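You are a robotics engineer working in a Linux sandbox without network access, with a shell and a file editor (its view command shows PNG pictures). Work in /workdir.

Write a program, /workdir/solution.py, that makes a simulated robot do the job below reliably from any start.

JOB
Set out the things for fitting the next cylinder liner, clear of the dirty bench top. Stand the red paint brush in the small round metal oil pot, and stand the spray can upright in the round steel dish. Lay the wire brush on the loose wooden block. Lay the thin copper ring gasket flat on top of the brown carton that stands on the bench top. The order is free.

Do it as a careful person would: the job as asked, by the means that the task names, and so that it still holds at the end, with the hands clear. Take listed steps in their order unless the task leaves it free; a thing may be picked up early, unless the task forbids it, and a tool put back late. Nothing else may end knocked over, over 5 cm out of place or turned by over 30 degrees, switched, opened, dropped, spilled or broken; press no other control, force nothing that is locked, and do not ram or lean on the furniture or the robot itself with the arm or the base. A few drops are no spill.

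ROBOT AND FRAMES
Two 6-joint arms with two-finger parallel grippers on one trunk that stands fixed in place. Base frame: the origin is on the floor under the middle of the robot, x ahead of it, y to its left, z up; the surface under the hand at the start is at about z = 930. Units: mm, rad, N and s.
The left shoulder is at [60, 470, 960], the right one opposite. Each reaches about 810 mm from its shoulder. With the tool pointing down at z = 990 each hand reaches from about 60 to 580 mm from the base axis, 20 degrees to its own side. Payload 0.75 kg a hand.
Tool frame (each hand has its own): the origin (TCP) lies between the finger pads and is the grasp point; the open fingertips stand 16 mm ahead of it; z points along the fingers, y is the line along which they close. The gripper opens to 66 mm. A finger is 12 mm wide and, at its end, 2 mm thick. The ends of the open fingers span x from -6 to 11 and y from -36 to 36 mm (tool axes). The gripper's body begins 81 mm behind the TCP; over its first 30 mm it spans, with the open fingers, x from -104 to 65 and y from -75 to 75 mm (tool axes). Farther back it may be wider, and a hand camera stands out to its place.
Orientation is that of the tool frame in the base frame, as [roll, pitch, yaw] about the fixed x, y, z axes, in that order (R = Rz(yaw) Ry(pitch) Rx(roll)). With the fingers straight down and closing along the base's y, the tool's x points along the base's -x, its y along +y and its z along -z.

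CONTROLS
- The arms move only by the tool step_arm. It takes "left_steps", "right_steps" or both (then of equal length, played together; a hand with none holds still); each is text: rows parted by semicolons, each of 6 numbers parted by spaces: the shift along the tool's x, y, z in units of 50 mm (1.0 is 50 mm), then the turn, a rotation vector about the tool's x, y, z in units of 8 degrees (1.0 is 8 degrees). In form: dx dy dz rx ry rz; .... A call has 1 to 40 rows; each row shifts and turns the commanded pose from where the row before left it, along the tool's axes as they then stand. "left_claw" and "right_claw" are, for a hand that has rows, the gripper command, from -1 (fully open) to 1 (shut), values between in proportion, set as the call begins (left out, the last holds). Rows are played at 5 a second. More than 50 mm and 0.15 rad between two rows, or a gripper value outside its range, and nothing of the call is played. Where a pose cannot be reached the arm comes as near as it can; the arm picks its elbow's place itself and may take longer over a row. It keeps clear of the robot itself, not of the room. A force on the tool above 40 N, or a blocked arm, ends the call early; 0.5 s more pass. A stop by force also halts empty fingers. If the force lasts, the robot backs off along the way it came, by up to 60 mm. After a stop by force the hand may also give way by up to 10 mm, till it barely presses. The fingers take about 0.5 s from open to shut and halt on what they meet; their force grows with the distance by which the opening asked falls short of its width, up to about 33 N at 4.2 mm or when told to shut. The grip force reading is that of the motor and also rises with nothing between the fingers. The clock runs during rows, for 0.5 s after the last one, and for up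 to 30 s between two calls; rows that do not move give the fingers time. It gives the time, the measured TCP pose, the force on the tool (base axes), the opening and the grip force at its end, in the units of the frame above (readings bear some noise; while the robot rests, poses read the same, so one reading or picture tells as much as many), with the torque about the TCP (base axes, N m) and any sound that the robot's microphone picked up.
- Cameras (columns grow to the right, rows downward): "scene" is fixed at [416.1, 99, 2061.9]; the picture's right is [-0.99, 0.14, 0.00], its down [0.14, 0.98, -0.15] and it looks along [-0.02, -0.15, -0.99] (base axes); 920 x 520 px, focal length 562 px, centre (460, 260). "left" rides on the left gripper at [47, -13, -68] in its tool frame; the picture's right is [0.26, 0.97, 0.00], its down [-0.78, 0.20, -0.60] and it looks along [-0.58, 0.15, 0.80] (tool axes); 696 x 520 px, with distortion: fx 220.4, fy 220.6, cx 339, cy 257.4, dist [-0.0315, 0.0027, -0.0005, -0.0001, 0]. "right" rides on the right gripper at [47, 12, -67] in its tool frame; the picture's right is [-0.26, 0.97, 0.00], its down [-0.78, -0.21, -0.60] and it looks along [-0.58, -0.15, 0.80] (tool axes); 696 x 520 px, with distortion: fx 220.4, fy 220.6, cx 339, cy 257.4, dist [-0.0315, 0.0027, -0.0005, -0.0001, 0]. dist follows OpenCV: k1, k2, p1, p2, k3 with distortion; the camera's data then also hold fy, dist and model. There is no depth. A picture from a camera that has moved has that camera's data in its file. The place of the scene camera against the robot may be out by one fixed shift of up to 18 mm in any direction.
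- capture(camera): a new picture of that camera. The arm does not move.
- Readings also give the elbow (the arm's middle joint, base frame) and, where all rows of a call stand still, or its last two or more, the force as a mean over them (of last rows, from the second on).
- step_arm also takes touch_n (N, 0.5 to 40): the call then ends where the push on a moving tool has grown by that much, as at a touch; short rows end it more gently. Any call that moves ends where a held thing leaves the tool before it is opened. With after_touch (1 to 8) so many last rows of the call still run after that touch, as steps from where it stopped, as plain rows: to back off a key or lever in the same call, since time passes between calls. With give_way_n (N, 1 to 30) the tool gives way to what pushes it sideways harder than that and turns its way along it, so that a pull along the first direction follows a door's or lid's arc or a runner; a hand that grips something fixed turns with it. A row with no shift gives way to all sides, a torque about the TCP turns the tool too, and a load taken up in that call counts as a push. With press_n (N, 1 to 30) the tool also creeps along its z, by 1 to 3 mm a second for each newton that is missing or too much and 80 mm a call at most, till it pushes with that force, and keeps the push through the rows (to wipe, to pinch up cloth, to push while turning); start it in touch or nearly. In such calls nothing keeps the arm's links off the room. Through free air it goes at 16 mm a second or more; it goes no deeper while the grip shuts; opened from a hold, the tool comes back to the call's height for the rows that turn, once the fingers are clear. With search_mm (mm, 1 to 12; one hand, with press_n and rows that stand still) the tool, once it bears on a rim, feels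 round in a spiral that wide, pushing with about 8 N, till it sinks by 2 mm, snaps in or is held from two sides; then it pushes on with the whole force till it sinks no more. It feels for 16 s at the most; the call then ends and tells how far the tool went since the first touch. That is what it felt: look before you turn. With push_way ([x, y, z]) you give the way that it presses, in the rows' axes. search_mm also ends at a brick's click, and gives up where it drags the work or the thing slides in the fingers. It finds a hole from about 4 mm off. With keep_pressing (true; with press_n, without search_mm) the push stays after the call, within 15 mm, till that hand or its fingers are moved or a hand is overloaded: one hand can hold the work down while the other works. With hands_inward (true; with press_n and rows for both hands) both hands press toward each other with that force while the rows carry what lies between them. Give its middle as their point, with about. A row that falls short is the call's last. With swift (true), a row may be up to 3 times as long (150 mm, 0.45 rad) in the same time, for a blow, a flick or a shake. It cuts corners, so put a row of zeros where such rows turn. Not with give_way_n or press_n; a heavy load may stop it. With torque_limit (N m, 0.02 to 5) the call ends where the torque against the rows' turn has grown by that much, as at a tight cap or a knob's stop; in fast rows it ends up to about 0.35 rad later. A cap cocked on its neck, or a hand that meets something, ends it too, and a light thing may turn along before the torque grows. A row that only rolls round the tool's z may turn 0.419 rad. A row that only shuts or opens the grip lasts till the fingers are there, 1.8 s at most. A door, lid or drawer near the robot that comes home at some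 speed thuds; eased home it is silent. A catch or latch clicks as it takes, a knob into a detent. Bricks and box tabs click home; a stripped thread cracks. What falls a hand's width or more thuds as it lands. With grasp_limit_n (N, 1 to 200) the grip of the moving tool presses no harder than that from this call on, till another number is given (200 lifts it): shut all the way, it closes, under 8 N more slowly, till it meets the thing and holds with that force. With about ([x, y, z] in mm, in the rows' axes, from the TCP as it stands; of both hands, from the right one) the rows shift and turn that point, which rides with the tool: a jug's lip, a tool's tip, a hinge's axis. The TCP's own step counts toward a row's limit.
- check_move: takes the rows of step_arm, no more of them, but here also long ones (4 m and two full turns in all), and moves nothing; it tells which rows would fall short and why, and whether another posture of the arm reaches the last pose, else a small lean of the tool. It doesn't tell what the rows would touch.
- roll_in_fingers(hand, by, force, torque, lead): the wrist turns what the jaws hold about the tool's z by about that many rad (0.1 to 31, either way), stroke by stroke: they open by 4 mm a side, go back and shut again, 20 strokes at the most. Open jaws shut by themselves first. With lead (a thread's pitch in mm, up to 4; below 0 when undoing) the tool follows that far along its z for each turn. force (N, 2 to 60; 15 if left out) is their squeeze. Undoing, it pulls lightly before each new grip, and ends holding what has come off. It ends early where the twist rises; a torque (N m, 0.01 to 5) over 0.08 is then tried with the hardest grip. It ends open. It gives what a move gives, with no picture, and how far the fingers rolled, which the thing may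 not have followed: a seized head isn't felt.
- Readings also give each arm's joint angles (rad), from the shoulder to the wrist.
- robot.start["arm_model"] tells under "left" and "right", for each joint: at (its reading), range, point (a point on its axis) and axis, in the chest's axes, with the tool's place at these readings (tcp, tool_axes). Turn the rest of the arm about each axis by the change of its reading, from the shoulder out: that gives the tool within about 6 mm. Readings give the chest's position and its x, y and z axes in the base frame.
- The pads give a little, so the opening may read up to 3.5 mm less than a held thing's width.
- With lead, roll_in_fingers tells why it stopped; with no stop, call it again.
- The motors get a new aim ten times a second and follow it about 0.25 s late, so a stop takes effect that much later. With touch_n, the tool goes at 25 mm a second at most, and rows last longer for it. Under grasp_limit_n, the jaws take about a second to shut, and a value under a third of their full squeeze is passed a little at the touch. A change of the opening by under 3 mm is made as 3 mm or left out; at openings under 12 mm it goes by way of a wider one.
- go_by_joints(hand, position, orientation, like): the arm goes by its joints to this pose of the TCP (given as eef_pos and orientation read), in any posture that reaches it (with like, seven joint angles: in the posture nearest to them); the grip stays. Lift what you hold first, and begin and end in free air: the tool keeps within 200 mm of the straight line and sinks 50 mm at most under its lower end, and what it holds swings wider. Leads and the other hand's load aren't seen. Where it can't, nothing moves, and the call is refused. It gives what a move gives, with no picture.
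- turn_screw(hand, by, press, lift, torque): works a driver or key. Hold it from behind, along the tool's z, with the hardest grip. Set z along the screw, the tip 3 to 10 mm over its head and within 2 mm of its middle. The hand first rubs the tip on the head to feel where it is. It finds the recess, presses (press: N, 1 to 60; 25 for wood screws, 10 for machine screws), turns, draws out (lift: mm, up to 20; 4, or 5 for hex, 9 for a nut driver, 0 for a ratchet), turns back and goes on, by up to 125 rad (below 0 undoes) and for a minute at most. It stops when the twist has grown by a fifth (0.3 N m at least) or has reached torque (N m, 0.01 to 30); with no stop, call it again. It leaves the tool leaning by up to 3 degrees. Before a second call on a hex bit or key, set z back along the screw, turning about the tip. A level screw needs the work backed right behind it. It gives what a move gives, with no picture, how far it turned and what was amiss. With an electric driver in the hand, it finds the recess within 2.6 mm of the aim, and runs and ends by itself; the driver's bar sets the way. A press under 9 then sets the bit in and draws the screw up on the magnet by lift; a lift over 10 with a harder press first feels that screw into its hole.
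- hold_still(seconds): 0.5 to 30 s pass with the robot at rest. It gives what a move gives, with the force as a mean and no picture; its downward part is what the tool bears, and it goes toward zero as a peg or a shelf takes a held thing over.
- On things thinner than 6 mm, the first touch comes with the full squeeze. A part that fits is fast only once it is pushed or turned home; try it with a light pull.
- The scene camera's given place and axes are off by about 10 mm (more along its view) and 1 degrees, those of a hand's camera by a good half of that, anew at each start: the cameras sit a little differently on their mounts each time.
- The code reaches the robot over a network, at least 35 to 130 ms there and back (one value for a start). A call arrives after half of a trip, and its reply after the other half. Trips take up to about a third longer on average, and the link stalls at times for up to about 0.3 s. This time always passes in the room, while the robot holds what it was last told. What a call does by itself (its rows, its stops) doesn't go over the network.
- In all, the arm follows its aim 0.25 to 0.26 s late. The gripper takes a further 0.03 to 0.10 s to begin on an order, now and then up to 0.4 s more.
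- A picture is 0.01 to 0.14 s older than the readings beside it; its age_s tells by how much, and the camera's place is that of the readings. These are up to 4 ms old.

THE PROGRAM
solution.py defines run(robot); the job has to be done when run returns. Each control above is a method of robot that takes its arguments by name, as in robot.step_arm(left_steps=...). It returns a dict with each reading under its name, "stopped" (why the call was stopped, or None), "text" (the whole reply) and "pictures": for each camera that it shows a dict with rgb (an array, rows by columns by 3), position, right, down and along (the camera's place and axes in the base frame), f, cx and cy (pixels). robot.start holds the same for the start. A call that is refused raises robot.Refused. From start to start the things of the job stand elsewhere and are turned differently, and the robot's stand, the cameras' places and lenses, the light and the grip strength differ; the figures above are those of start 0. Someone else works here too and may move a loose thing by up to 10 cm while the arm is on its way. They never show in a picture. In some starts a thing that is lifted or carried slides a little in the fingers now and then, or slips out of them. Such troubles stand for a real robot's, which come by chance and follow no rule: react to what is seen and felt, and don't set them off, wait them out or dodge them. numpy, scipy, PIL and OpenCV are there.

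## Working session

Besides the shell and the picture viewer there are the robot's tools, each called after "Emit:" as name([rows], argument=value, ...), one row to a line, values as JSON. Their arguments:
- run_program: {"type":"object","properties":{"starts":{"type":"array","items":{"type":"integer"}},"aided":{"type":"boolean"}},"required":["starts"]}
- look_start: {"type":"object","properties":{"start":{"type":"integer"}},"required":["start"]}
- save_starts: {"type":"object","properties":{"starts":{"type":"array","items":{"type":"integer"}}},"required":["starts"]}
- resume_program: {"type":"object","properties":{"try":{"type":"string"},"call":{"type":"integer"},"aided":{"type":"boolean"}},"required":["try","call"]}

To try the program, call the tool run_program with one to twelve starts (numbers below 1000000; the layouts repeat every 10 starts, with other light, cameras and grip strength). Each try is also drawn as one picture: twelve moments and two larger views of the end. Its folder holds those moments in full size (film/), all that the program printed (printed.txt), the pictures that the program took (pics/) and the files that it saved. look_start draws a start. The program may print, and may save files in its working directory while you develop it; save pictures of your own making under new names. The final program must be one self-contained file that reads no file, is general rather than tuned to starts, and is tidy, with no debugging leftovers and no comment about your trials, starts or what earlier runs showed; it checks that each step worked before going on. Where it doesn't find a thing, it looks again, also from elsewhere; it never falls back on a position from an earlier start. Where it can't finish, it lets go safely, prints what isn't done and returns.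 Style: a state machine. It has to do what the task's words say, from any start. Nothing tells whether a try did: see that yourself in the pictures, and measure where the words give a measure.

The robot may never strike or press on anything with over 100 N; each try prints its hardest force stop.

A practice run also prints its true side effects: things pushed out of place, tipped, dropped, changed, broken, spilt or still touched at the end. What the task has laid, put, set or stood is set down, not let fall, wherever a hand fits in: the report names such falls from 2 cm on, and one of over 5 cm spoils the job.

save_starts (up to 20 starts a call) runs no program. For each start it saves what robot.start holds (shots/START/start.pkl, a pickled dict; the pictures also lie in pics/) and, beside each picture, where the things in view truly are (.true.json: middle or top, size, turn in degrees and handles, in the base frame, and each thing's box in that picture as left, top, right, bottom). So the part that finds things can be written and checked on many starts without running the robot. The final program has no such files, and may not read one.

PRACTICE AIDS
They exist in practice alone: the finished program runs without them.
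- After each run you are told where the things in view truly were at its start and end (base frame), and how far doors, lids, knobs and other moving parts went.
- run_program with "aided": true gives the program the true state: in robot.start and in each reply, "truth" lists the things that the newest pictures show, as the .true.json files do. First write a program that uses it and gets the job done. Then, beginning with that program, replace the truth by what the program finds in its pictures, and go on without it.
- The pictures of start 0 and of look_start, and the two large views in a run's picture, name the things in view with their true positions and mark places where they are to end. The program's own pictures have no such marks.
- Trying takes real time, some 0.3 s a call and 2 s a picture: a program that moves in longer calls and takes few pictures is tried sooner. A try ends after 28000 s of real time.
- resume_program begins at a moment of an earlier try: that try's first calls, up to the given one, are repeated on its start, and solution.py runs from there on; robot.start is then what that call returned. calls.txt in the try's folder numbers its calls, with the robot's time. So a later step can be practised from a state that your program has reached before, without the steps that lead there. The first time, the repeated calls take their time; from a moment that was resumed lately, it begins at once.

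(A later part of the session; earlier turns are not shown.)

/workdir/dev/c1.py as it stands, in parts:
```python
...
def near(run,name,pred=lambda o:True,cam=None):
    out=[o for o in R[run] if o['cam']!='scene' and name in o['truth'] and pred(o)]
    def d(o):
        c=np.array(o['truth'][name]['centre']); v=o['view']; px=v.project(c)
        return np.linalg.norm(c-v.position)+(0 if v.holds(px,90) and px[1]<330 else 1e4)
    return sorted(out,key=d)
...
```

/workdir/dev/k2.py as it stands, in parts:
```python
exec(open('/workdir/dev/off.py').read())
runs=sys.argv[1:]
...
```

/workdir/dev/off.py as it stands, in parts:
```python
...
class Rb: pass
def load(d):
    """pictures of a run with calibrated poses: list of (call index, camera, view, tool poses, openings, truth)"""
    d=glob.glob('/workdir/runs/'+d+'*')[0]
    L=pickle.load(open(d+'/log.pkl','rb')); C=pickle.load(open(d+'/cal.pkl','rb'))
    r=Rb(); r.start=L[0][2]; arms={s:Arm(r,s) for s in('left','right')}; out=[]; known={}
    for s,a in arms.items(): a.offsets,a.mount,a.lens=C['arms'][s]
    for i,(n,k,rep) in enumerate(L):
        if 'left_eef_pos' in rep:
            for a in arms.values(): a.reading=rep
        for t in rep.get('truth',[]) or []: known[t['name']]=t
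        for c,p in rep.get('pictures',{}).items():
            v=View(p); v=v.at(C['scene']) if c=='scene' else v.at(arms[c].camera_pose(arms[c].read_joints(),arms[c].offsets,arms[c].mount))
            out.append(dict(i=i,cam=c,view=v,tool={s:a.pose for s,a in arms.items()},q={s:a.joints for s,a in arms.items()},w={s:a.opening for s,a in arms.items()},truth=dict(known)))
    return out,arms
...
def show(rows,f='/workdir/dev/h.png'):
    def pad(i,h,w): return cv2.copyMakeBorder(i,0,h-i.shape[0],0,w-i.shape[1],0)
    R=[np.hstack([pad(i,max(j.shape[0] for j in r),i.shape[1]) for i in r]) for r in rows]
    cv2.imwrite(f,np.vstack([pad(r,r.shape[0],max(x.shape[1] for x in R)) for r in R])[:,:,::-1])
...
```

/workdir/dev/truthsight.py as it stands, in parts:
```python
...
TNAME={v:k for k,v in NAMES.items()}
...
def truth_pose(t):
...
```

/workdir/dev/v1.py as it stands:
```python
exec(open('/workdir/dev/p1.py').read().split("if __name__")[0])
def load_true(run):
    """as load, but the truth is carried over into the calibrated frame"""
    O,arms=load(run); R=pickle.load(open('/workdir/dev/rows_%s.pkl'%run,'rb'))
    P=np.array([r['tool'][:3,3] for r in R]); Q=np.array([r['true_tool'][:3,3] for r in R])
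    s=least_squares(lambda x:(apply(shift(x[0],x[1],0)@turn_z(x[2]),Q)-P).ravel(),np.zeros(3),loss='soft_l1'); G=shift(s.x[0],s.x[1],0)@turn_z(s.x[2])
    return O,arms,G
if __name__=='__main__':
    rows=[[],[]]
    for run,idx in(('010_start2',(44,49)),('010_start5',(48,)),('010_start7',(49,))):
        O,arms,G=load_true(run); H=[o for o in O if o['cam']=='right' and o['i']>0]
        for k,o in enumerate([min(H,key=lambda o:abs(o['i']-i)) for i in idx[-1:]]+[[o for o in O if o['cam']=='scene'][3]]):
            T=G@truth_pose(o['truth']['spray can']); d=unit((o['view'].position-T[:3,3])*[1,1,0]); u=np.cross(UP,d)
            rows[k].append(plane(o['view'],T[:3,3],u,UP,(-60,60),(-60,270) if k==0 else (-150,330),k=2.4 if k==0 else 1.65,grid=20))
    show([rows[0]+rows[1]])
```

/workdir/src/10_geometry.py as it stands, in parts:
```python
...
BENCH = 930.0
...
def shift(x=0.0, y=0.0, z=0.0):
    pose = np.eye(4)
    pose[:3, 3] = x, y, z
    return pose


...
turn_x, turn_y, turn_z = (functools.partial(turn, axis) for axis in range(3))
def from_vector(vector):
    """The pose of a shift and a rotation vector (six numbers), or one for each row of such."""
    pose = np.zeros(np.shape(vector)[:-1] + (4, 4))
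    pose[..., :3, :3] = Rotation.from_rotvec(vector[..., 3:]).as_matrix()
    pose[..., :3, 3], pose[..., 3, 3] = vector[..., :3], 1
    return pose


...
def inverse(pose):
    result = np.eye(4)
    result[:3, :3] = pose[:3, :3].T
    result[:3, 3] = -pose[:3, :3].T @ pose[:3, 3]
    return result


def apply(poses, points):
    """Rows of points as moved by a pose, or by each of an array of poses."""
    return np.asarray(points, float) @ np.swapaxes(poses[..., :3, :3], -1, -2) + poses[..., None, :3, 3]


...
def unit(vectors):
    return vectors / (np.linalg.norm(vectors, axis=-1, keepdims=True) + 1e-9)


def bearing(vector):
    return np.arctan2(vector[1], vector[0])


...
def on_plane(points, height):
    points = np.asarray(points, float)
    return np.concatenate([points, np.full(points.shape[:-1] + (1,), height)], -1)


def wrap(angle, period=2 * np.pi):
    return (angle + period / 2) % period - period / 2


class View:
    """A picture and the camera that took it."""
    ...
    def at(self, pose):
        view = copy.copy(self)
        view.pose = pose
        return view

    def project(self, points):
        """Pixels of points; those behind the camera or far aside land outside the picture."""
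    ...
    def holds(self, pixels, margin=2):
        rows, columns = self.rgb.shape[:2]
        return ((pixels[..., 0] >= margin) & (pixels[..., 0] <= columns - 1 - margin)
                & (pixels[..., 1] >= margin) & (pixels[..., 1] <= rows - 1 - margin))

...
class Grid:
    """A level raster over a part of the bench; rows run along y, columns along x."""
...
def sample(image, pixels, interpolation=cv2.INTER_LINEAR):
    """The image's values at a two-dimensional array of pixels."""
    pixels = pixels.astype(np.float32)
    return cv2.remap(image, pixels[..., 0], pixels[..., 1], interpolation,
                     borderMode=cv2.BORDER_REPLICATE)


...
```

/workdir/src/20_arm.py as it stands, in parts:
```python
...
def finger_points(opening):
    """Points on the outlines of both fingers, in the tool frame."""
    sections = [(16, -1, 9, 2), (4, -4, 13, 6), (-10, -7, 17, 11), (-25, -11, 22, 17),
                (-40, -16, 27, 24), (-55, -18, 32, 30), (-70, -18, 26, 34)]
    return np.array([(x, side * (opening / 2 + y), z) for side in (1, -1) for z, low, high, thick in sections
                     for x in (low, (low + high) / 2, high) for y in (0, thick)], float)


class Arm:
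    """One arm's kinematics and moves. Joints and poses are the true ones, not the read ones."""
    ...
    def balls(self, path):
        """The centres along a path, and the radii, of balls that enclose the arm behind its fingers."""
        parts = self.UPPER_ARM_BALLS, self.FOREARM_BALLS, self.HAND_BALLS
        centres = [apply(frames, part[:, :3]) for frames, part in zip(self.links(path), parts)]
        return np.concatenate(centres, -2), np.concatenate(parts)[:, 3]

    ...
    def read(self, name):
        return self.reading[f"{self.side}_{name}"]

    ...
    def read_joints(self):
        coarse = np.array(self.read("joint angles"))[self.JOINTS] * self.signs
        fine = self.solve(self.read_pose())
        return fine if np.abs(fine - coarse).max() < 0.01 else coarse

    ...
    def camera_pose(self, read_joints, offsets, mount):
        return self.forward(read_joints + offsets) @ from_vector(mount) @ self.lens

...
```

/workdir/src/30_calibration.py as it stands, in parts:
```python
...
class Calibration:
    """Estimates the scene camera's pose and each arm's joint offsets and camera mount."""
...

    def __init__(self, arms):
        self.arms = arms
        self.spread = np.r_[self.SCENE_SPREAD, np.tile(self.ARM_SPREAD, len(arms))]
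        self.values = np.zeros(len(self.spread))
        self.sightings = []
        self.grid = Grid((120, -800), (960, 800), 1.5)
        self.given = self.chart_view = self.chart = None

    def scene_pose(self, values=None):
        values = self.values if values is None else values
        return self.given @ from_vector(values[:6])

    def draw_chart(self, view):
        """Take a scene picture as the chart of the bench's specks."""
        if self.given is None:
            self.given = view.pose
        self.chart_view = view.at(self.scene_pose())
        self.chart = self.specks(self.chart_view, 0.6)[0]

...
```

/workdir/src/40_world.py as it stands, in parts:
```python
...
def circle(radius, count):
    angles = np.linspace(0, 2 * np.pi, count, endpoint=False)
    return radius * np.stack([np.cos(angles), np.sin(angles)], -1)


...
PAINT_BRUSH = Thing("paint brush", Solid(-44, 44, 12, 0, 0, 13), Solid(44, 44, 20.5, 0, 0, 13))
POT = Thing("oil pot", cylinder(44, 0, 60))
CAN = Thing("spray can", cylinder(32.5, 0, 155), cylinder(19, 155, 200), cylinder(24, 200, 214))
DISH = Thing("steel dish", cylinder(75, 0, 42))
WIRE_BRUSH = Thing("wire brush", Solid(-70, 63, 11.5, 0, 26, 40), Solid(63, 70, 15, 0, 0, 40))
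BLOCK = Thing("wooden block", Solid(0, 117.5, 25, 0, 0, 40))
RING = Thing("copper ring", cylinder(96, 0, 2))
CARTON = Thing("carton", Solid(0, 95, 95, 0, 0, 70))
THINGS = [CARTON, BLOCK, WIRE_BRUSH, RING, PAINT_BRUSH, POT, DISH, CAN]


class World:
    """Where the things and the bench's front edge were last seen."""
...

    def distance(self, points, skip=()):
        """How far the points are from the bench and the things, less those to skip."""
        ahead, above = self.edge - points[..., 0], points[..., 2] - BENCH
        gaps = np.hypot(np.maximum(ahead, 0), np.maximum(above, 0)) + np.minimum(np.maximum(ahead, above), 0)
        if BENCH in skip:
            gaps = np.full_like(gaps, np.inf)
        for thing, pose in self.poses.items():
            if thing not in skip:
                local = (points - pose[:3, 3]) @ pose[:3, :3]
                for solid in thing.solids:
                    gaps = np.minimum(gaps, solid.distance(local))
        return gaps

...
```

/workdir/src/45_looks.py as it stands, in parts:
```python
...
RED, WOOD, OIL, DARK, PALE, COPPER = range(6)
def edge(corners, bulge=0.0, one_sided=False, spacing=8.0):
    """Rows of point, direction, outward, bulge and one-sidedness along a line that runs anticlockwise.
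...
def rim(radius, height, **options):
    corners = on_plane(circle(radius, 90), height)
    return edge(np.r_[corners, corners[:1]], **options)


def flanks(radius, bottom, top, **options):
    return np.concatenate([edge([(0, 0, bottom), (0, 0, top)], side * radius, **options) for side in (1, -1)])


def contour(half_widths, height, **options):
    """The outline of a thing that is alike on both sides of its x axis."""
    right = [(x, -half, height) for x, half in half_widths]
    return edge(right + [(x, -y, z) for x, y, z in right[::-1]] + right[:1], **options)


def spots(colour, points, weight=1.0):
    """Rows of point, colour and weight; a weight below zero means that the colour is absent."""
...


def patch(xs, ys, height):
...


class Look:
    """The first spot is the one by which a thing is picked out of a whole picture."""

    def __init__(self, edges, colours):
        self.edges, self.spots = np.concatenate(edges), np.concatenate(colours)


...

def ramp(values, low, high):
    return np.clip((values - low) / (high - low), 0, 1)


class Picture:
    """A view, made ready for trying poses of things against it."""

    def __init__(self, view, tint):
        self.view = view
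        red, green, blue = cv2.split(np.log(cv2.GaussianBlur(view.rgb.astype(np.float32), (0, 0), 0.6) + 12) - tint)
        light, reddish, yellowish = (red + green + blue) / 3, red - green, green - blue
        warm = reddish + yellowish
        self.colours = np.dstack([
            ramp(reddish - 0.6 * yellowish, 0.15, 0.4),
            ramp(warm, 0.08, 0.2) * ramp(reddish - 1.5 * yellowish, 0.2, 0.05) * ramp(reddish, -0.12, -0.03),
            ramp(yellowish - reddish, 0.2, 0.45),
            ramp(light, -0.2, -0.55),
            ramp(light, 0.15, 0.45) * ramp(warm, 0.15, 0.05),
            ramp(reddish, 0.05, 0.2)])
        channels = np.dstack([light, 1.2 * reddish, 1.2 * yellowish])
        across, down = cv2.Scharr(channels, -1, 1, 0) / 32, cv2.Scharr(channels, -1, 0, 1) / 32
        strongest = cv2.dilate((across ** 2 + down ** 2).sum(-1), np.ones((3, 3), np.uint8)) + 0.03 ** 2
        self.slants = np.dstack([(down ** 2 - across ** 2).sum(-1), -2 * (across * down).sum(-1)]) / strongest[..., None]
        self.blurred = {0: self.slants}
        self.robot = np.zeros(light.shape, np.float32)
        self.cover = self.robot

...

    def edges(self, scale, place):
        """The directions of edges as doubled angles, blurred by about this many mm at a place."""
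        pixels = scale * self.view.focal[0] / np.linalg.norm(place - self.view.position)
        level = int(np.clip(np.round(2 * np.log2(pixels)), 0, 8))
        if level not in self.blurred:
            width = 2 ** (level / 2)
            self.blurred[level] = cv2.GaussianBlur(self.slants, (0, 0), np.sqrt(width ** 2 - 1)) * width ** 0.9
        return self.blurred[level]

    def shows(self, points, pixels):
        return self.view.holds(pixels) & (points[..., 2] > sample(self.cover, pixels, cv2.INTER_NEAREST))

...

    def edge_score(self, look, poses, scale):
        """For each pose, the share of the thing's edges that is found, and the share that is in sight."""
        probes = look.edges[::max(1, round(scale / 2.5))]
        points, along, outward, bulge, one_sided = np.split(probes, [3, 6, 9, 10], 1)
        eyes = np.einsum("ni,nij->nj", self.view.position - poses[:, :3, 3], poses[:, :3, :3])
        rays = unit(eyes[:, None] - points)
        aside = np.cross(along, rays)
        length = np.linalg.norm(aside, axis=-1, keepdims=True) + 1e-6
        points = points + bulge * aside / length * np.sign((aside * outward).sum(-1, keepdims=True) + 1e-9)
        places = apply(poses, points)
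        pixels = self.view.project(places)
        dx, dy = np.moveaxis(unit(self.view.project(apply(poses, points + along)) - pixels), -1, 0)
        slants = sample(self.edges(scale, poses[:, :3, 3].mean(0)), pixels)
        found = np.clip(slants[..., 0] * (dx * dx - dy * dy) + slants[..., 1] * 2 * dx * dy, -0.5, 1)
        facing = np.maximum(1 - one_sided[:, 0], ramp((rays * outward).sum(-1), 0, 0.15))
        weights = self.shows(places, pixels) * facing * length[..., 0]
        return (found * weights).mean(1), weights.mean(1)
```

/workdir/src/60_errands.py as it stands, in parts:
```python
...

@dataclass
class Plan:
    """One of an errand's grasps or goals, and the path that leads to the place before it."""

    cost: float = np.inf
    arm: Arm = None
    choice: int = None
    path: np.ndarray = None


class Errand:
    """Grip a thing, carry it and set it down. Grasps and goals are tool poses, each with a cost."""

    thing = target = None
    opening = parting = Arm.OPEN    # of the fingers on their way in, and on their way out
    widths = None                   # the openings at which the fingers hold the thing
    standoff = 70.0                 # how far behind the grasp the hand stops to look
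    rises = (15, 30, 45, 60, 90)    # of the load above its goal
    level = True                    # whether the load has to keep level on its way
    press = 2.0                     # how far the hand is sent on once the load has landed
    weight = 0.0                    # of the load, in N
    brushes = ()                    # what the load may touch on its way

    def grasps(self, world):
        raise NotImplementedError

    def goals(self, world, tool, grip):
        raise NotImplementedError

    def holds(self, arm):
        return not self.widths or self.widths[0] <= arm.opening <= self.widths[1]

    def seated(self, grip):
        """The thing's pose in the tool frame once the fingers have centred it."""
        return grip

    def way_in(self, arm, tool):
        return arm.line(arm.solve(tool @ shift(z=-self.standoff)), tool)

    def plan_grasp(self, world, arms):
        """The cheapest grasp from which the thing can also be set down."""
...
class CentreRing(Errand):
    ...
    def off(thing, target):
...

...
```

```bash
cd /workdir; cat > dev/v2.py <<'EOF'
exec(open('/workdir/dev/v1.py').read().split("if __name__")[0])
O,arms,G=load_true('010_start7'); S=[o for o in O if o['cam']=='scene']; o=S[-1]
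def crop(o,name,r=110,k=3):
    p=o['view'].project(apply(G,[o['truth'][name]['centre']]))[0].astype(int); im=cv2.copyMakeBorder(o['view'].rgb,r,r,r,r,0)
    return cv2.resize(im[p[1]:p[1]+2*r,p[0]:p[0]+2*r],None,fx=k,fy=k,interpolation=cv2.INTER_CUBIC)
print(o['truth']['wire brush'])
H=[h for h in O if h['cam']=='left' and h['i']>125]; print([h['i'] for h in H])
show([[crop(o,'wire brush',85,2.6),crop(o,'paint brush',60,3.6),crop(o,'copper gasket',70,3.1)],[H[0]['view'].rgb,H[2]['view'].rgb]])
EOF
python3 dev/v2.py
```

```text
Traceback (most recent call last):
  File "/workdir/dev/v2.py", line 1, in <module>
    exec(open('/workdir/dev/v1.py').read().split("if __name__")[0])
    ~~~~^^^^^^^^^^^^^^^^^^^^^^^^^^^^^^^^^^^^^^^^^^^^^^^^^^^^^^^^^^^
  File "<string>", line 1
    exec(open('/workdir/dev/p1.py').read().split("
                                                 ^
SyntaxError: unterminated string literal (detected at line 1)
```

View /workdir/dev/h.png

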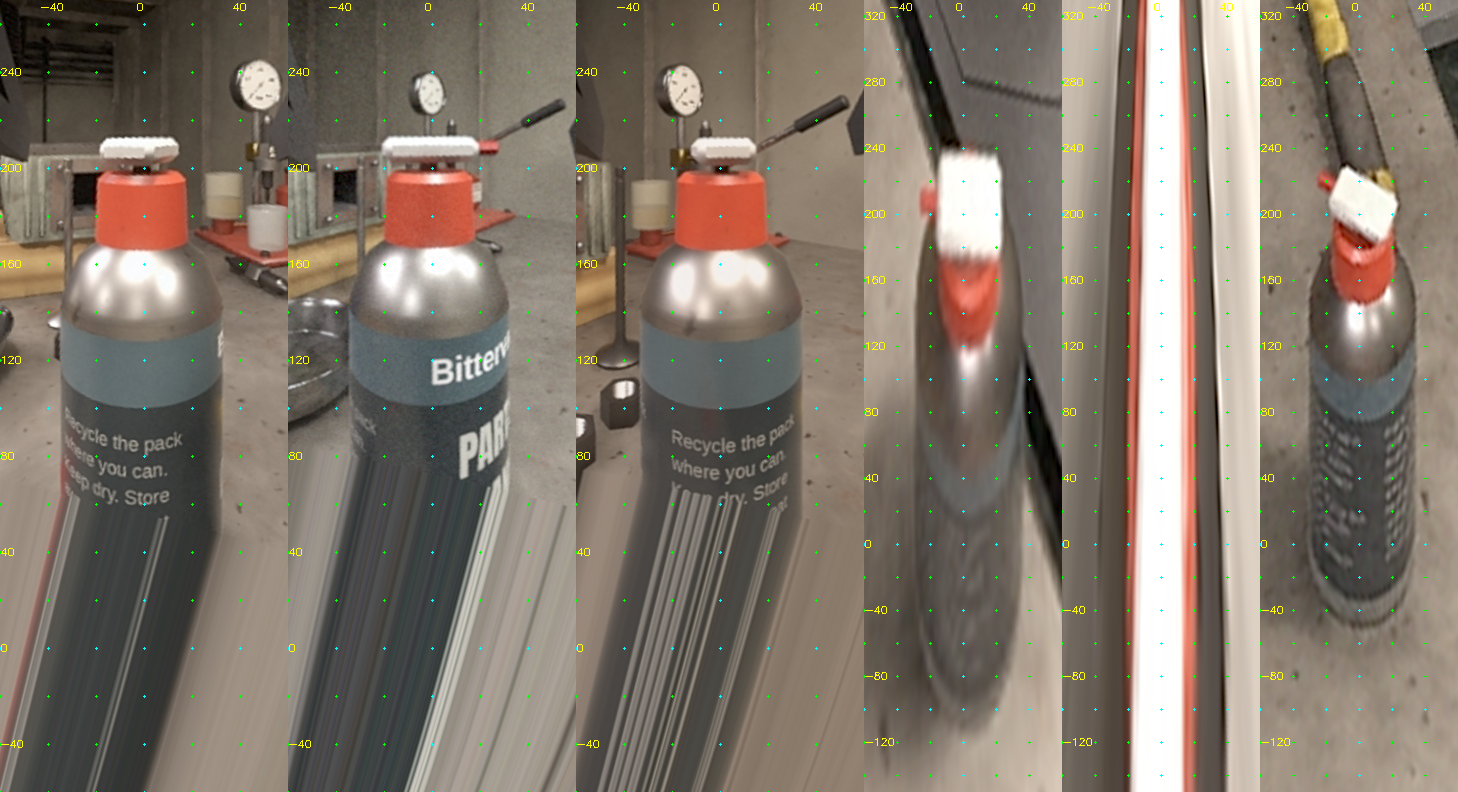

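```bash
cd /workdir; cat >> dev/off.py <<'EOF'
def load_true(run):
    """as load, with the transform from the true frame into the calibrated one"""
    O,arms=load(run); R=pickle.load(open('/workdir/dev/rows_%s.pkl'%run,'rb'))
    P=np.array([r['tool'][:3,3] for r in R]); Q=np.array([r['true_tool'][:3,3] for r in R])
    s=least_squares(lambda x:(apply(shift(x[0],x[1],0)@turn_z(x[2]),Q)-P).ravel(),np.zeros(3),loss='soft_l1'); G=shift(s.x[0],s.x[1],0)@turn_z(s.x[2])
    return O,arms,G
def shot(n):
    s=pickle.load(open('/workdir/shots/%d/start.pkl'%n,'rb')); T={t['name']:t for t in json.load(open('/workdir/shots/%d/pics/000_scene.true.json'%n))['things']}
    return s,T
def draw(im,v,th,P,col=(0,255,0)):
    pr=LOOKS[th].edges; eye=(inverse(P)@np.r_[v.position,1])[:3]; rays=unit(eye-pr[:,:3]); a=unit(np.cross(pr[:,3:6],rays))
    pts=pr[:,:3]+pr[:,9:10]*a*np.sign((a*pr[:,6:9]).sum(-1,keepdims=True)+1e-9); ok=(pr[:,10]==0)|((rays*pr[:,6:9]).sum(-1)>0)
    k=im.shape[0]/v.rgb.shape[0]
    for x,y in (v.project(apply(P,pts[ok]))+0.5)*k-0.5: cv2.circle(im,(int(round(x)),int(round(y))),1 if k>1.5 else 0,col,-1)
EOF
sed -i "1s/.*/exec(open('\/workdir\/dev\/off.py').read())/" dev/v2.py; python3 dev/v2.py
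```

```text
{'name': 'wire brush', 'centre': [530.0, 219.0, 944.0], 'size': [266.0, 30.0, 40.0], 'yaw': 28.0, 'tilt': 83, 'foot_top_z': [927.0, 962.0], 'handles': [[469.0, 172.0, 946.0]]}
[129, 137, 141, 148, 154, 158, 165, 172, 176, 183, 188, 192, 199, 206, 210, 217, 225, 229, 237, 245, 251, 254, 261, 266, 272, 279, 282, 285]
```

View /workdir/dev/h.png

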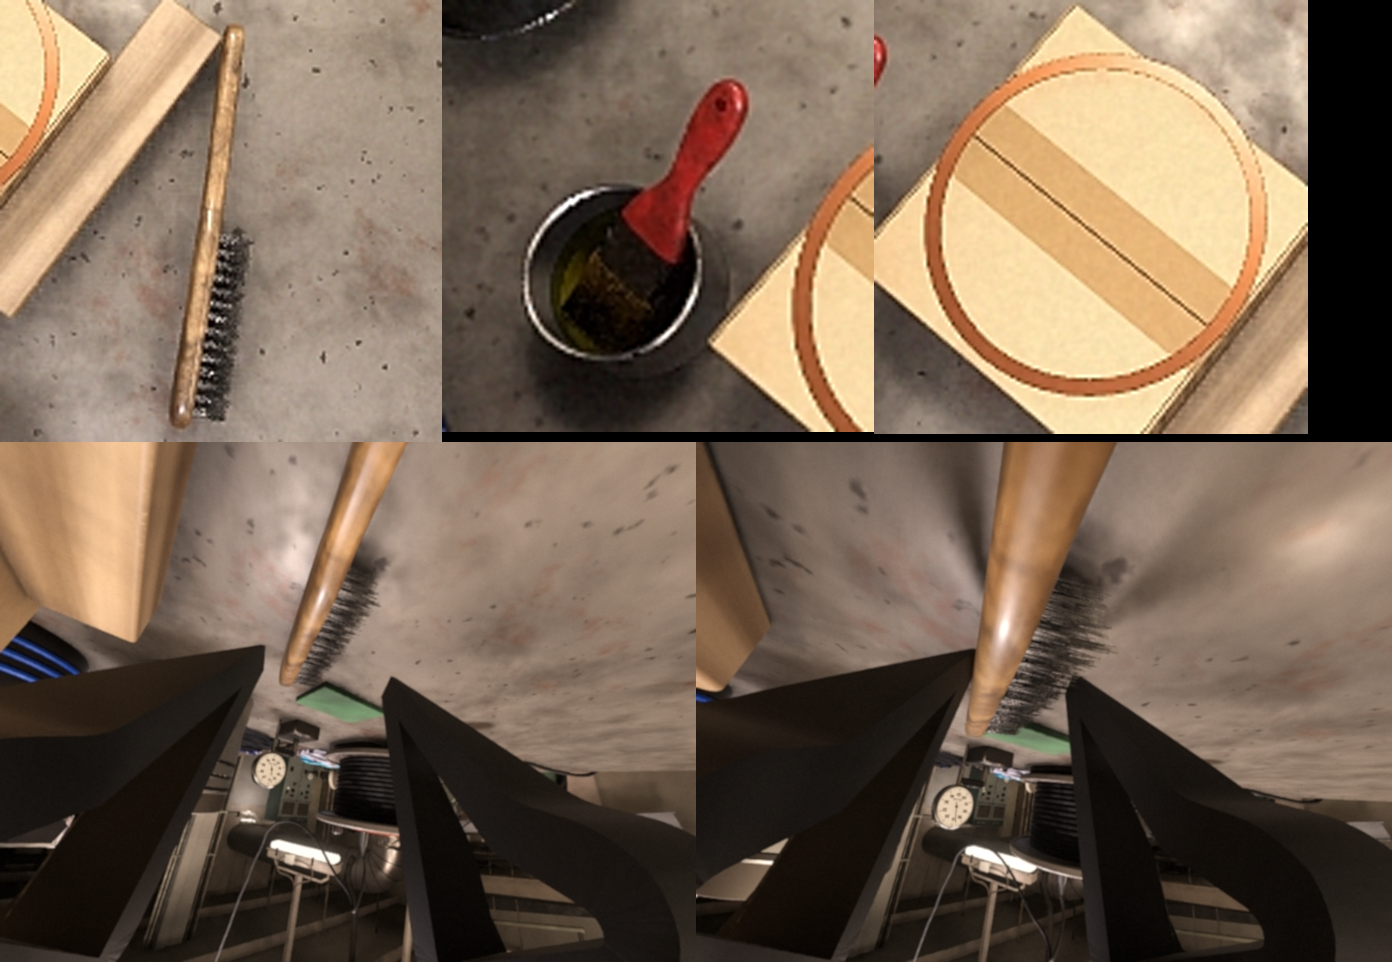

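```bash
cd /workdir; python3 - <<'EOF'
s=open('src/45_looks.py').read()
a=s.index('class Look:'); b=s.index('def ramp(')
s=s[:a]+'''@dataclass
class Look:
    """The first spot is the one by which a thing is picked out of a whole picture."""

    edges: np.ndarray
    spots: np.ndarray
    period: float = 0.0     # the turn about z after which it looks the same; zero if it is round
    mishaps: tuple = ()     # the rolls and pitches, in degrees, with which it may lie after a fall


LOOKS = {
    CARTON: Look(contour([(-95, 95), (95, 95)], 70, spacing=10),
                 spots(WOOD, patch((0, -80, 80), (0, -80, 80), 70)), np.pi / 2),
    BLOCK: Look(np.r_[contour([(-117.5, 25), (117.5, 25)], 40),
                      contour([(-117.5, 25), (117.5, 25)], 0, one_sided=True, spacing=16)],
                spots(WOOD, patch((0, -55, 55, -105, 105), (0, -16, 16), 40)), np.pi),
    WIRE_BRUSH: Look(np.r_[contour([(-133, 3), (-130, 8), (-122, 11), (-80, 10.7), (-20, 9), (0, 14), (10, 14.7),
                                    (115, 14.5), (127, 10), (133, 3)], 33, bulge=6, spacing=6),
                           contour([(0, 11), (128, 11)], 2, one_sided=True, spacing=10)],
                     np.r_[spots(WOOD, patch((0, -115, -90, -60, -30, 30, 60, 90, 120), (0,), 34))],
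                     2 * np.pi, tuple(itertools.product((83, -83, 180, 0), (0, 14, -14)))),
    RING: Look(np.r_[rim(96, 1), rim(86, 1)], spots(COPPER, on_plane(circle(91, 24), 2), 0.5),
               0.0, ((0, 12), (0, 22), (0, 32), (0, 45))),
    PAINT_BRUSH: Look(np.r_[contour([(-88, 2), (-83, 8), (-77, 10.5), (-64, 11.5), (-50, 10), (-36, 8), (-23, 7.2),
                                     (-14, 9.5), (-2, 14.3), (7, 17.7), (14, 19), (44, 19), (88, 20)],
                                    6.5, bulge=5, spacing=5),
                            edge([(13.5, -16, 6.5), (13.5, 16, 6.5)], spacing=5)],
                      np.r_[spots(RED, patch((-62, -72, -50, -30, -10, 5), (0,), 7) + patch((-62, 4), (-7, 7), 7)),
                            spots(RED, patch((-100, 28, 65), (0,), 7), -0.3)],
                      2 * np.pi, ((0, 0), (0, 20), (0, -20), (0, 38), (0, -38))),
    POT: Look(np.r_[rim(44, 60, spacing=6), rim(41.5, 60, spacing=6), rim(43.5, 0, one_sided=True), flanks(43.5, 0, 60)],
              spots(OIL, on_plane(np.r_[[(0, 0)], circle(20, 6)], 15), 0.5)),
    DISH: Look(np.r_[rim(75, 42), rim(72, 42), rim(66, 0, one_sided=True, spacing=16)],
               np.r_[spots(DARK, on_plane(circle(65, 12), 40), 0.4), spots(DARK, on_plane(circle(105, 12), 0), -0.3)]),
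    CAN: Look(np.r_[flanks(32.5, 0, 140), rim(32.5, 8, one_sided=True), rim(32.5, 112, one_sided=True),
                    rim(32.5, 138), flanks(18.5, 169, 197, spacing=3), rim(19, 169, one_sided=True, spacing=4),
                    contour([(-19.5, 13), (19.5, 13)], 209, bulge=3, spacing=3)],
              np.r_[spots(RED, on_plane(np.r_[[(0, 0)], circle(15, 8)], 180), 0.6),
                    spots(PALE, patch((-12, 0, 12), (0,), 210), 0.5), spots(RED, on_plane(circle(50, 6), 190), -0.3)],
              np.pi, ((0, 90), (90, 0), (0, 72))),
}


'''+s[b:]
a=s.index('        self.colours = np.dstack(['); b=s.index('        channels = np.dstack')
s=s[:a]+'''        self.colours = np.dstack([
            ramp(reddish - yellowish, 0.1, 0.3),
            ramp(warm + 0.15 * light, 0.07, 0.17) * ramp(np.abs(reddish - yellowish + 0.05), 0.3, 0.18) * ramp(light, -0.5, -0.25),
            ramp(yellowish - reddish, 0.2, 0.4),
            ramp(light, -0.2, -0.55),
            ramp(light, 0.15, 0.45) * ramp(warm, 0.12, 0.04),
            np.maximum(ramp(warm, 0.15, 0.4), 0.7 * ramp(light, 0.35, 0.55))])
'''+s[b:]
open('src/45_looks.py','w').write(s)
EOF
cat > src/50_sight.py <<'EOF'


# --------------------------------------------------------------------------
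# Sight: finding the things in the pictures
# --------------------------------------------------------------------------

class Sight:
    """Takes pictures and keeps the world's poses up to date."""

    FLAT, FREE = np.array([6, 6, 0, 0, 0, 0.06]), np.array([8, 8, 8, 0.12, 0.12, 0.08])
    SEEN, SURE = 0.12, 0.3      # merits at which a pose is believed, and at which no other is sought
    TOP = Grid((180, -700), (820, 700), 8.0)

    def __init__(self, robot, arms, calibration, world):
        self.robot, self.arms, self.calibration, self.world = robot, arms, calibration, world
        self.tints = collections.defaultdict(list)
        self.random = np.random.default_rng(0)

    def capture(self, arm=None):
        """A new view from an arm's camera, or from the scene camera."""
        camera = arm.side if arm else "scene"
        view = View(self.robot.capture(camera=camera)["pictures"][camera])
        if arm:
            return view.at(arm.camera_pose(arm.read_joints(), arm.offsets, arm.mount))
        return view.at(self.calibration.scene_pose())

    def picture(self, arm=None, view=None):
        view = view or self.capture(arm)
        robot = Cover(view)
        for each in self.arms:
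            fingers = apply(each.pose, finger_points(each.opening))
            for finger in np.split(fingers, 2):
                robot.hide(finger)
            if each is not arm:
                robot.hide_balls(*each.balls(each.joints))
        bench = on_plane(self.TOP.points[self.TOP.points[..., 0] > 330][None], BENCH)
        pixels = view.project(bench)
        bare = robot.with_things(self.world.poses).shows(bench, pixels)
        if bare.sum() > 300 or not self.tints[arm]:
            self.tints[arm].append(np.median(np.log(sample(view.rgb, pixels)[bare] + 12.0), 0))
        return Picture(view, np.median(self.tints[arm], 0).astype(np.float32), robot)

    def single_out(self, thing, pictures):
        """Let the other things hide what lies behind them."""
        others = {other: pose for other, pose in self.world.poses.items() if other is not thing}
        for picture in pictures:
            picture.cover = picture.robot.with_things(others)

    @staticmethod
    def merit(thing, pictures, poses, scale):
        """How well each pose explains the pictures; what is hidden counts for nothing."""
        total = 0.0
        for picture in pictures:
            found, in_sight = picture.edge_score(LOOKS[thing], poses, scale)
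            total += found - 0.2 * in_sight + 0.2 * picture.colour_score(LOOKS[thing], poses)
        return total

    def refine(self, thing, pictures, pose, frame, spread):
        """The merit and the pose that a search from coarse to fine finds near a pose, by moves of a frame."""
        mean, covariance, weights = np.zeros(6), np.eye(6), np.linspace(1, 0.2, 14)
        offset = inverse(frame) @ pose
        for scale in (6, 4, 3, 2, 1.4, 1, 1, 1) if np.count_nonzero(spread) < 4 else np.geomspace(6, 0.7, 14):
            trials = np.r_[[mean], self.random.multivariate_normal(mean, covariance, 120)]
            merits = self.merit(thing, pictures, frame @ from_vector(trials * spread) @ offset, scale)
            best = trials[np.argsort(0.002 * (trials ** 2).sum(1) - merits)[:len(weights)]]
            previous, mean = mean, np.average(best, 0, weights)
            gaps = best - 0.4 * previous - 0.6 * mean
            covariance = 0.8 * (gaps.T * weights) @ gaps / weights.sum() + 0.1 * covariance
        pose = frame @ from_vector(mean * spread) @ offset
        return self.merit(thing, pictures, pose[None], 1)[0], pose

    def strewn(self, thing, pictures, attitude, places):
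        """The poses over these places whose colours fit best, of a thing that rests in some attitude."""
        look, upright = LOOKS[thing], attitude[2, 2] > 0.999
        outline = apply(attitude, thing.hull)
        anchor = apply(attitude, look.spots[0, :3])[0] * (look.period > 0)
        resting = shift(-anchor[0], -anchor[1], -outline[:, 2].min()) @ attitude
        if look.period:
            heights = self.world.support(thing, places) + anchor[2] + resting[2, 3]
            places = places[np.max([picture.near(np.c_[places, heights], int(look.spots[0, 3]))
                                    for picture in pictures], 0)]
        span = look.period if upright else 2 * np.pi
        poses, scores = [], []
        for angle in np.linspace(0, span, int(span * np.abs(outline[:, :2]).max() / 12) + 1, endpoint=False):
            batch = np.tile(turn_z(angle) @ resting, (len(places), 1, 1))
            batch[:, :2, 3] += places
            batch[:, 2, 3] += self.world.support(thing, batch[:, :2, 3])
            score = sum(picture.colour_score(look, batch) for picture in pictures)
            best = np.argsort(-score)[:200 if span else 2500]
            poses.append(batch[best])
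            scores.append(score[best])
        return np.concatenate(poses)[np.argsort(-np.concatenate(scores))[:2500]]

    def best_of(self, thing, pictures, poses, spread, count):
        """Refine a few unlike poses of those that fit best; gives the best merit and pose."""
        results = [(-np.inf, None)]
        if len(poses):
            poses = poses[np.argsort(-self.merit(thing, pictures, poses, 6))]
        while len(poses) and len(results) <= count:
            middle = apply(poses[0], thing.hull).mean(0)
            results.append(self.refine(thing, pictures, poses[0], shift(*middle), spread))
            marks = apply(poses, LOOKS[thing].edges[::12, :3])
            poses = poses[np.linalg.norm(marks - marks[0], axis=-1).max(1) > 25]
        return max(results, key=lambda result: result[0])

    def find(self, thing, pictures, reach=np.inf):
        """The merit and the likeliest pose of a thing within some reach of where it was."""
        self.single_out(thing, pictures)
        look, last = LOOKS[thing], self.world.poses.get(thing)
        places = self.TOP.points.reshape(-1, 2)
        if last is not None:
            places = places[np.linalg.norm(places - last[:2, 3], axis=1) < reach]
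        flat = self.FLAT * [1, 1, 1, 1, 1, look.period and 100 / np.abs(thing.hull[:, :2]).max()]
        results = [self.best_of(thing, pictures, self.strewn(thing, pictures, np.eye(4), places), flat, 3)]
        return max(results, key=lambda result: result[0])
EOF
python3 - <<'EOF'
s=open('/workdir/src/45_looks.py').read()
a=s.index('class Picture:')
s=s[:a]+'''class Cover:
    """For each pixel of a view, the height up to which things are hidden there."""

    def __init__(self, view, heights=None):
        self.view = view
        self.heights = np.zeros(view.rgb.shape[:2], np.float32) if heights is None else heights

    def hide(self, points, height=1e4):
        ahead = (points - self.view.position) @ self.view.pose[:3, 2] > 5
        if ahead.sum() > 2:
            outline = cv2.convexHull(self.view.project(points[ahead]).round().astype(np.int32))
            cv2.fillConvexPoly(self.heights, outline, float(height))

    def hide_balls(self, centres, radii):
        for centre, radius in zip(centres, radii):
            self.hide(centre + on_plane(circle(radius, 12), 0) @ self.view.pose[:3, :3].T)

    def with_things(self, poses):
        cover = Cover(self.view, np.zeros_like(self.heights))
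        hulls = [apply(pose, solid.hull()) for thing, pose in poses.items() if thing is not RING
                 for solid in thing.solids]
        for hull in sorted(hulls, key=lambda hull: hull[:, 2].max()):
            cover.hide(hull, hull[:, 2].max() - 3)
        return Cover(self.view, np.maximum(cover.heights, self.heights))

    def shows(self, points, pixels):
        return self.view.holds(pixels) & (points[..., 2] > nearest(self.heights, pixels))


def nearest(image, pixels, *channels):
    """The image's values at the nearest pixels."""
    columns, rows = (np.clip(pixels[..., axis] + 0.5, 0, image.shape[1 - axis] - 1).astype(int) for axis in (0, 1))
    return image[(rows, columns) + channels]


'''+s[a:]
s=s.replace("def __init__(self, view, tint):\n        self.view = view\n","def __init__(self, view, tint, robot):\n        self.view, self.robot, self.cover = view, robot, robot\n")
a=s.index("        self.robot = np.zeros(light.shape"); b=s.index("    def edges(self, scale")
s=s[:a]+"\n"+s[b:]
a=s.index("    def shows(self, points, pixels):\n        return self.view.holds(pixels) & (points[..., 2] > sample"); b=s.index("    def edge_score")
s=s[:a]+'''    def near(self, points, colour):
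        """Which points are in sight and close to some of a colour."""
        pixels = self.view.project(points)
        widened = cv2.dilate(np.ascontiguousarray(self.colours[..., colour]), np.ones((9, 9), np.uint8))
        return self.cover.shows(points, pixels) & (nearest(widened, pixels) > 0.6)

    def colour_score(self, look, poses):
        points = apply(poses, look.spots[:, :3])
        pixels = self.view.project(points)
        found = nearest(self.colours, pixels, look.spots[:, 3].astype(int))
        return ((2 * found - 1) * self.cover.shows(points, pixels)) @ look.spots[:, 4]

'''+s[b:]
s=s.replace("weights = self.shows(places","weights = self.cover.shows(places")
open('/workdir/src/45_looks.py','w').write(s)
s=open('/workdir/src/40_world.py').read()
s=s.replace('''    def distance(self, points, skip=()):
        """How far the points are from the bench''','''    def support(self, thing, places):
        """The height on which a thing would rest with its middle over these places."""
        heights = np.full(places.shape[:-1], BENCH)
        for other, floor in FLOORS.items():
            if other in self.poses and thing not in FLOORS:
                local = apply(inverse(self.poses[other]), on_plane(places, BENCH + 1)).reshape(heights.shape + (3,))
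                heights[other.solids[0].distance(local) < 0] = BENCH + floor
        return heights

    def distance(self, points, skip=()):
        """How far the points are from the bench''')
s=s.replace("POT, DISH, CAN]\n","POT, DISH, CAN]\nFLOORS = {POT: 4.0, DISH: 14.0, BLOCK: 40.0, CARTON: 70.0}\n")
s=s.replace("THINGS = [CARTON, BLOCK, WIRE_BRUSH, RING, PAINT_BRUSH, POT, DISH, CAN]","THINGS = [CARTON, BLOCK, POT, DISH, CAN, WIRE_BRUSH, RING, PAINT_BRUSH]")
open('/workdir/src/40_world.py','w').write(s)
s=open('/workdir/src/30_calibration.py').read()
s=s.replace("def __init__(self, arms):\n        self.arms = arms\n","def __init__(self, robot, arms):\n        self.arms, self.given = arms, View(robot.start[\"pictures\"][\"scene\"]).pose\n").replace("self.given = self.chart_view = self.chart = None","self.chart_view = self.chart = None").replace("        if self.given is None:\n            self.given = view.pose\n","")
open('/workdir/src/30_calibration.py','w').write(s)
EOF
cat > dev/s2.py <<'EOF'
# global search on the saved start pictures
exec(open('/workdir/dev/off.py').read())
for n in map(int,sys.argv[1:]):
    s,T=shot(n); r=Rb(); r.start=s; arms=[Arm(r,'left'),Arm(r,'right')]; w=World(); S=Sight(r,arms,Calibration(r,arms),w)
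    t=time.time(); pic=S.picture(None,View(s['pictures']['scene'])); line='%2d'%n; im=cv2.resize(pic.view.rgb,None,fx=1.6,fy=1.6); d0=None
    for th in THINGS:
        m,P=S.find(th,[pic])
        if P is None: line+=' | %s none'%th.name[-4:]; continue
        w.poses[th]=P; draw(im,pic.view,th,P); d=(P-truth_pose(T[TNAME[th]]))[:2,3] if TNAME[th] in T else np.array([999,999])
        if d0 is None: d0=d
        e=np.linalg.norm(d-d0); dy=np.degrees(wrap(bearing(P[:,0])-np.radians(T[TNAME[th]]['yaw']),LOOKS[th].period)) if LOOKS[th].period and TNAME[th] in T else 0
        line+=' |%s%s %.2f %2.0f %+3.0f'%('*' if e>16 or (abs(dy)>5 and th is not CAN) else ' ',th.name[:2],m,e,dy)
    print(line,'%.1fs'%(time.time()-t))
im[cv2.resize(pic.robot.heights,None,fx=1.6,fy=1.6)>0,2]=160
cv2.imwrite('/workdir/dev/h.png',im[:,:,::-1])
EOF
python3 dev/s2.py $(seq 10 19) > /tmp/a.txt & python3 dev/s2.py $(seq 0 9); wait; cat /tmp/a.txt
```

```text
 0 | ca 0.69  0  +1 | wo 0.47  3  +1 | oi 0.27  4  +0 | st 0.19 15  +0 | sp 0.31 11 -34 | wi 0.48  6  +1 | co 0.50  6  +0 |*pa 0.28 481 -124 1.4s
 1 | ca 0.60  0  +1 | wo 0.34  6  +0 | oi 0.26  5  +0 | st 0.20  8  +0 | sp 0.28 12 -45 | wi 0.49 10  +1 | co 0.55  6  +0 | pa 0.62 10  +1 1.3s
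 2 | ca 0.76  0  +0 | wo 0.56  2  -0 | oi 0.25  3  +0 | st 0.25  4  +0 | sp 0.30  4 -39 | wi 0.55  3  -0 | co 0.50  1  +0 | pa 0.36  3  +0 1.3s
 3 | ca 0.78  0  +0 | wo 0.60  2  +0 | oi 0.31  1  +0 | st 0.30  1  +0 | sp 0.32  1 -32 | wi 0.53  3  +1 | co 0.59  2  +0 | pa 0.55  5  -0 1.4s
 4 | ca 0.47  0  -0 | wo 0.33  8  -1 | oi 0.27  1  +0 | st 0.25  2  +0 | sp 0.25  5 -29 | wi 0.46 10  -0 | co 0.56  4  +0 | pa 0.53  4  -1 1.4s
 5 | ca 0.79  0  -1 | wo 0.63  3  -1 | oi 0.28  2  +0 | st 0.28  5  +0 | sp 0.24  7 -40 | wi 0.47  7  -1 | co 0.54  4  +0 | pa 0.59  5  -1 1.3s
 6 | ca 0.79  0  -1 | wo 0.56  3  -1 | oi 0.26  2  +0 | st 0.17  9  +0 | sp 0.34  6 -37 | wi 0.55  5  -1 | co 0.63  3  +0 | pa 0.49  3  +0 1.4s
 7 | ca 0.52  0  +0 | wo 0.44  2  +0 | oi 0.26  3  +0 | st 0.22  6  +0 | sp 0.37 13 -39 | wi 0.49  5  +1 | co 0.17  8  +0 | pa 0.50 12  -0 1.3s
 8 | ca 0.72  0  +0 | wo 0.54  1  +1 | oi 0.30  1  +0 | st 0.24  2  +0 | sp 0.28  1 -42 | wi 0.46  3  -1 | co 0.72  0  +0 | pa 0.61  2  -1 1.4s
 9 | ca 0.48  0  +1 | wo 0.55  2  +0 | oi 0.30  7  +0 | st 0.24 10  +0 |*sp 0.26 17 -40 | wi 0.46  3  -0 | co 0.31  7  +0 | pa 0.29 12  -0 1.3s
10 | ca 0.75  0  +0 | wo 0.62  1  +0 | oi 0.33  2  +0 |*st 0.25 17  +0 | sp 0.33  3 -38 | wi 0.53  4  -0 | co 0.63  2  +0 | pa 0.46  3  -1 1.4s
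11 | ca 0.73  0  +0 | wo 0.40  1  -0 | oi 0.27  1  +0 | st 0.17  3  +0 | sp 0.31  3 -39 | wi 0.47  2  +0 | co 0.40  2  +0 | pa 0.60  5  -0 1.3s
12 | ca 0.68  0  -1 | wo 0.58  1  -1 | oi 0.29  3  +0 | st 0.20  2  +0 | sp 0.37  8 -39 | wi 0.53  5  +0 | co 0.26  3  +0 | pa 0.56  6  -1 1.4s
13 | ca 0.48  0  +1 | wo 0.63  9  +1 | oi 0.33  3  +0 | st 0.30  9  +0 | sp 0.27 13 -39 | wi 0.51 14  +0 | co 0.35  8  +0 | pa 0.47  9  +2 1.3s
14 | ca 0.70  0  +1 | wo 0.42  1  -0 | oi 0.34  1  +0 | st 0.23  5  +0 | sp 0.30  4 -41 | wi 0.49  3  +1 | co 0.63  1  +0 | pa 0.40  3  -1 1.4s
15 | ca 0.48  0  +1 | wo 0.47  4  +0 | oi 0.24  5  +0 | st 0.25  8  +0 | sp 0.31  7 -19 | wi 0.54  6  +1 | co 0.56  6  +0 | pa 0.44  4  -0 1.3s
16 | ca 0.76  0  +0 | wo 0.55  4  +0 | oi 0.25  3  +0 |*st 0.16 18  +0 | sp 0.33  3 -38 | wi 0.52  3  -1 | co 0.59  2  +0 | pa 0.57  1  +0 1.4s
17 | ca 0.63  0  +0 | wo 0.46  2  -0 | oi 0.24  2  +0 |*st 0.20 26  +0 | sp 0.39  4 -38 | wi 0.57  5  -0 | co 0.43  3  +0 | pa 0.63  3  +0 1.3s
18 | ca 0.75  0  +0 | wo 0.59  1  +1 | oi 0.32  2  +0 | st 0.25  5  +0 | sp 0.34  6 -46 | wi 0.53  2  -0 | co 0.43  3  +0 | pa 0.55  2  -0 1.3s
19 | ca 0.51  0  +0 | wo 0.60  3  +0 | oi 0.31  6  +0 | st 0.24  8  +0 | sp 0.28 12 -40 | wi 0.48  6  +0 | co 0.32  4  +0 | pa 0.42  7  -1 1.3s
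```

```bash
cd /workdir; python3 dev/s2.py 0 >/dev/null; cp dev/h.png /tmp/a.png; python3 dev/s2.py 17 >/dev/null; python3 -c "
import cv2,numpy as np
a=cv2.imread('/tmp/a.png');b=cv2.imread('/workdir/dev/h.png'); cv2.imwrite('/workdir/dev/h.png',np.hstack([a[:,300:1050],b[:,300:1100]]))"
```

```text
(no output)
```

View /workdir/dev/h.png

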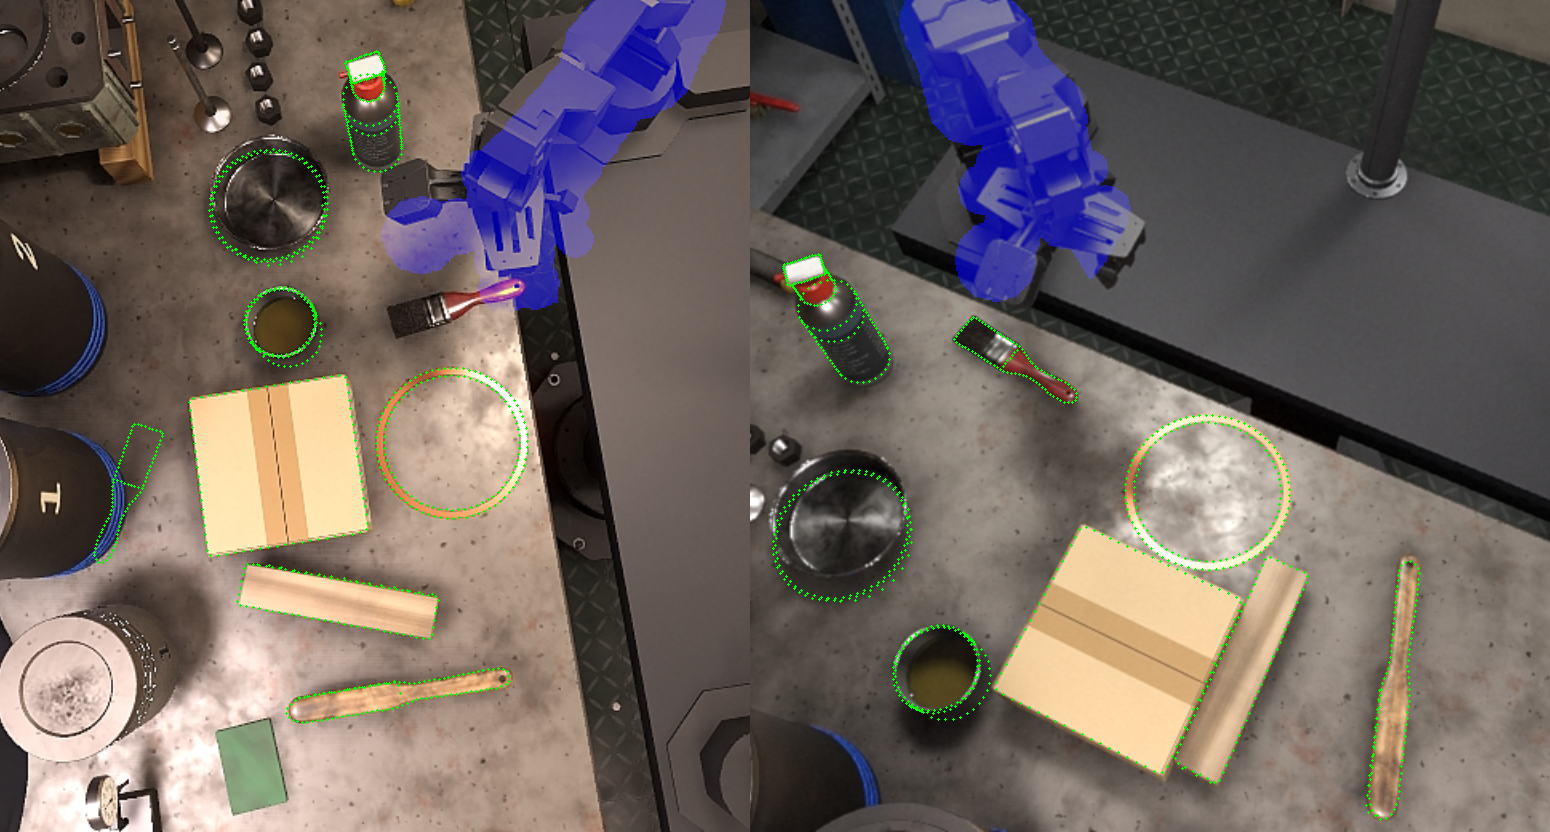

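```bash
cd /workdir; cat > dev/v2.py <<'EOF'
exec(open('/workdir/dev/off.py').read())
rows=[[],[],[]]
def zoom(o,th,G,size=330,r=None):
    T=G@truth_pose(o['truth'][TNAME[th]]); px=o['view'].project(apply(T,th.hull)); c=(px.min(0)+px.max(0))/2; h=(px.max(0)-px.min(0)).max()*0.62; k=size/(2*h)
    U=np.stack(np.meshgrid(np.arange(size),np.arange(size)),-1)/k+c-h; im=sample(o['view'].rgb,U,cv2.INTER_CUBIC); im=(255*(im/255)**0.6).astype(np.uint8)
    for (rad,z),col in zip(r,((0,255,0),(255,0,255),(0,255,255))):
        for x,y in (o['view'].project(apply(T,on_plane(circle(rad,24),z)))-c+h)*k: cv2.circle(im,(int(x),int(y)),1,col,-1)
    return im
for run in('010_start2','010_start5','010_start7','010_start1'):
    O,arms,G=load_true(run); o=[o for o in O if o['cam']=='scene'][3]
    rows[0].append(zoom(o,DISH,G,r=((75,42),(66,0),(60,14)))); rows[2].append(zoom(o,POT,G,r=((44,60),(44,0),(41,15))))
    H=[h for h in O if h['cam']=='right' and h['i']>0 and h['i']<56]
    def vis(h):
        px=h['view'].project(apply(G@truth_pose(h['truth'][TNAME[DISH]]),DISH.hull)); return (h['view'].holds(px)&(px[:,1]<300)).mean()*min(np.ptp(px[:,0]),250)
    rows[1].append(zoom(max(H,key=vis),DISH,G,r=((75,42),(66,0),(60,14))))
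show(rows)
EOF
python3 dev/v2.py
```

```text
(no output)
```

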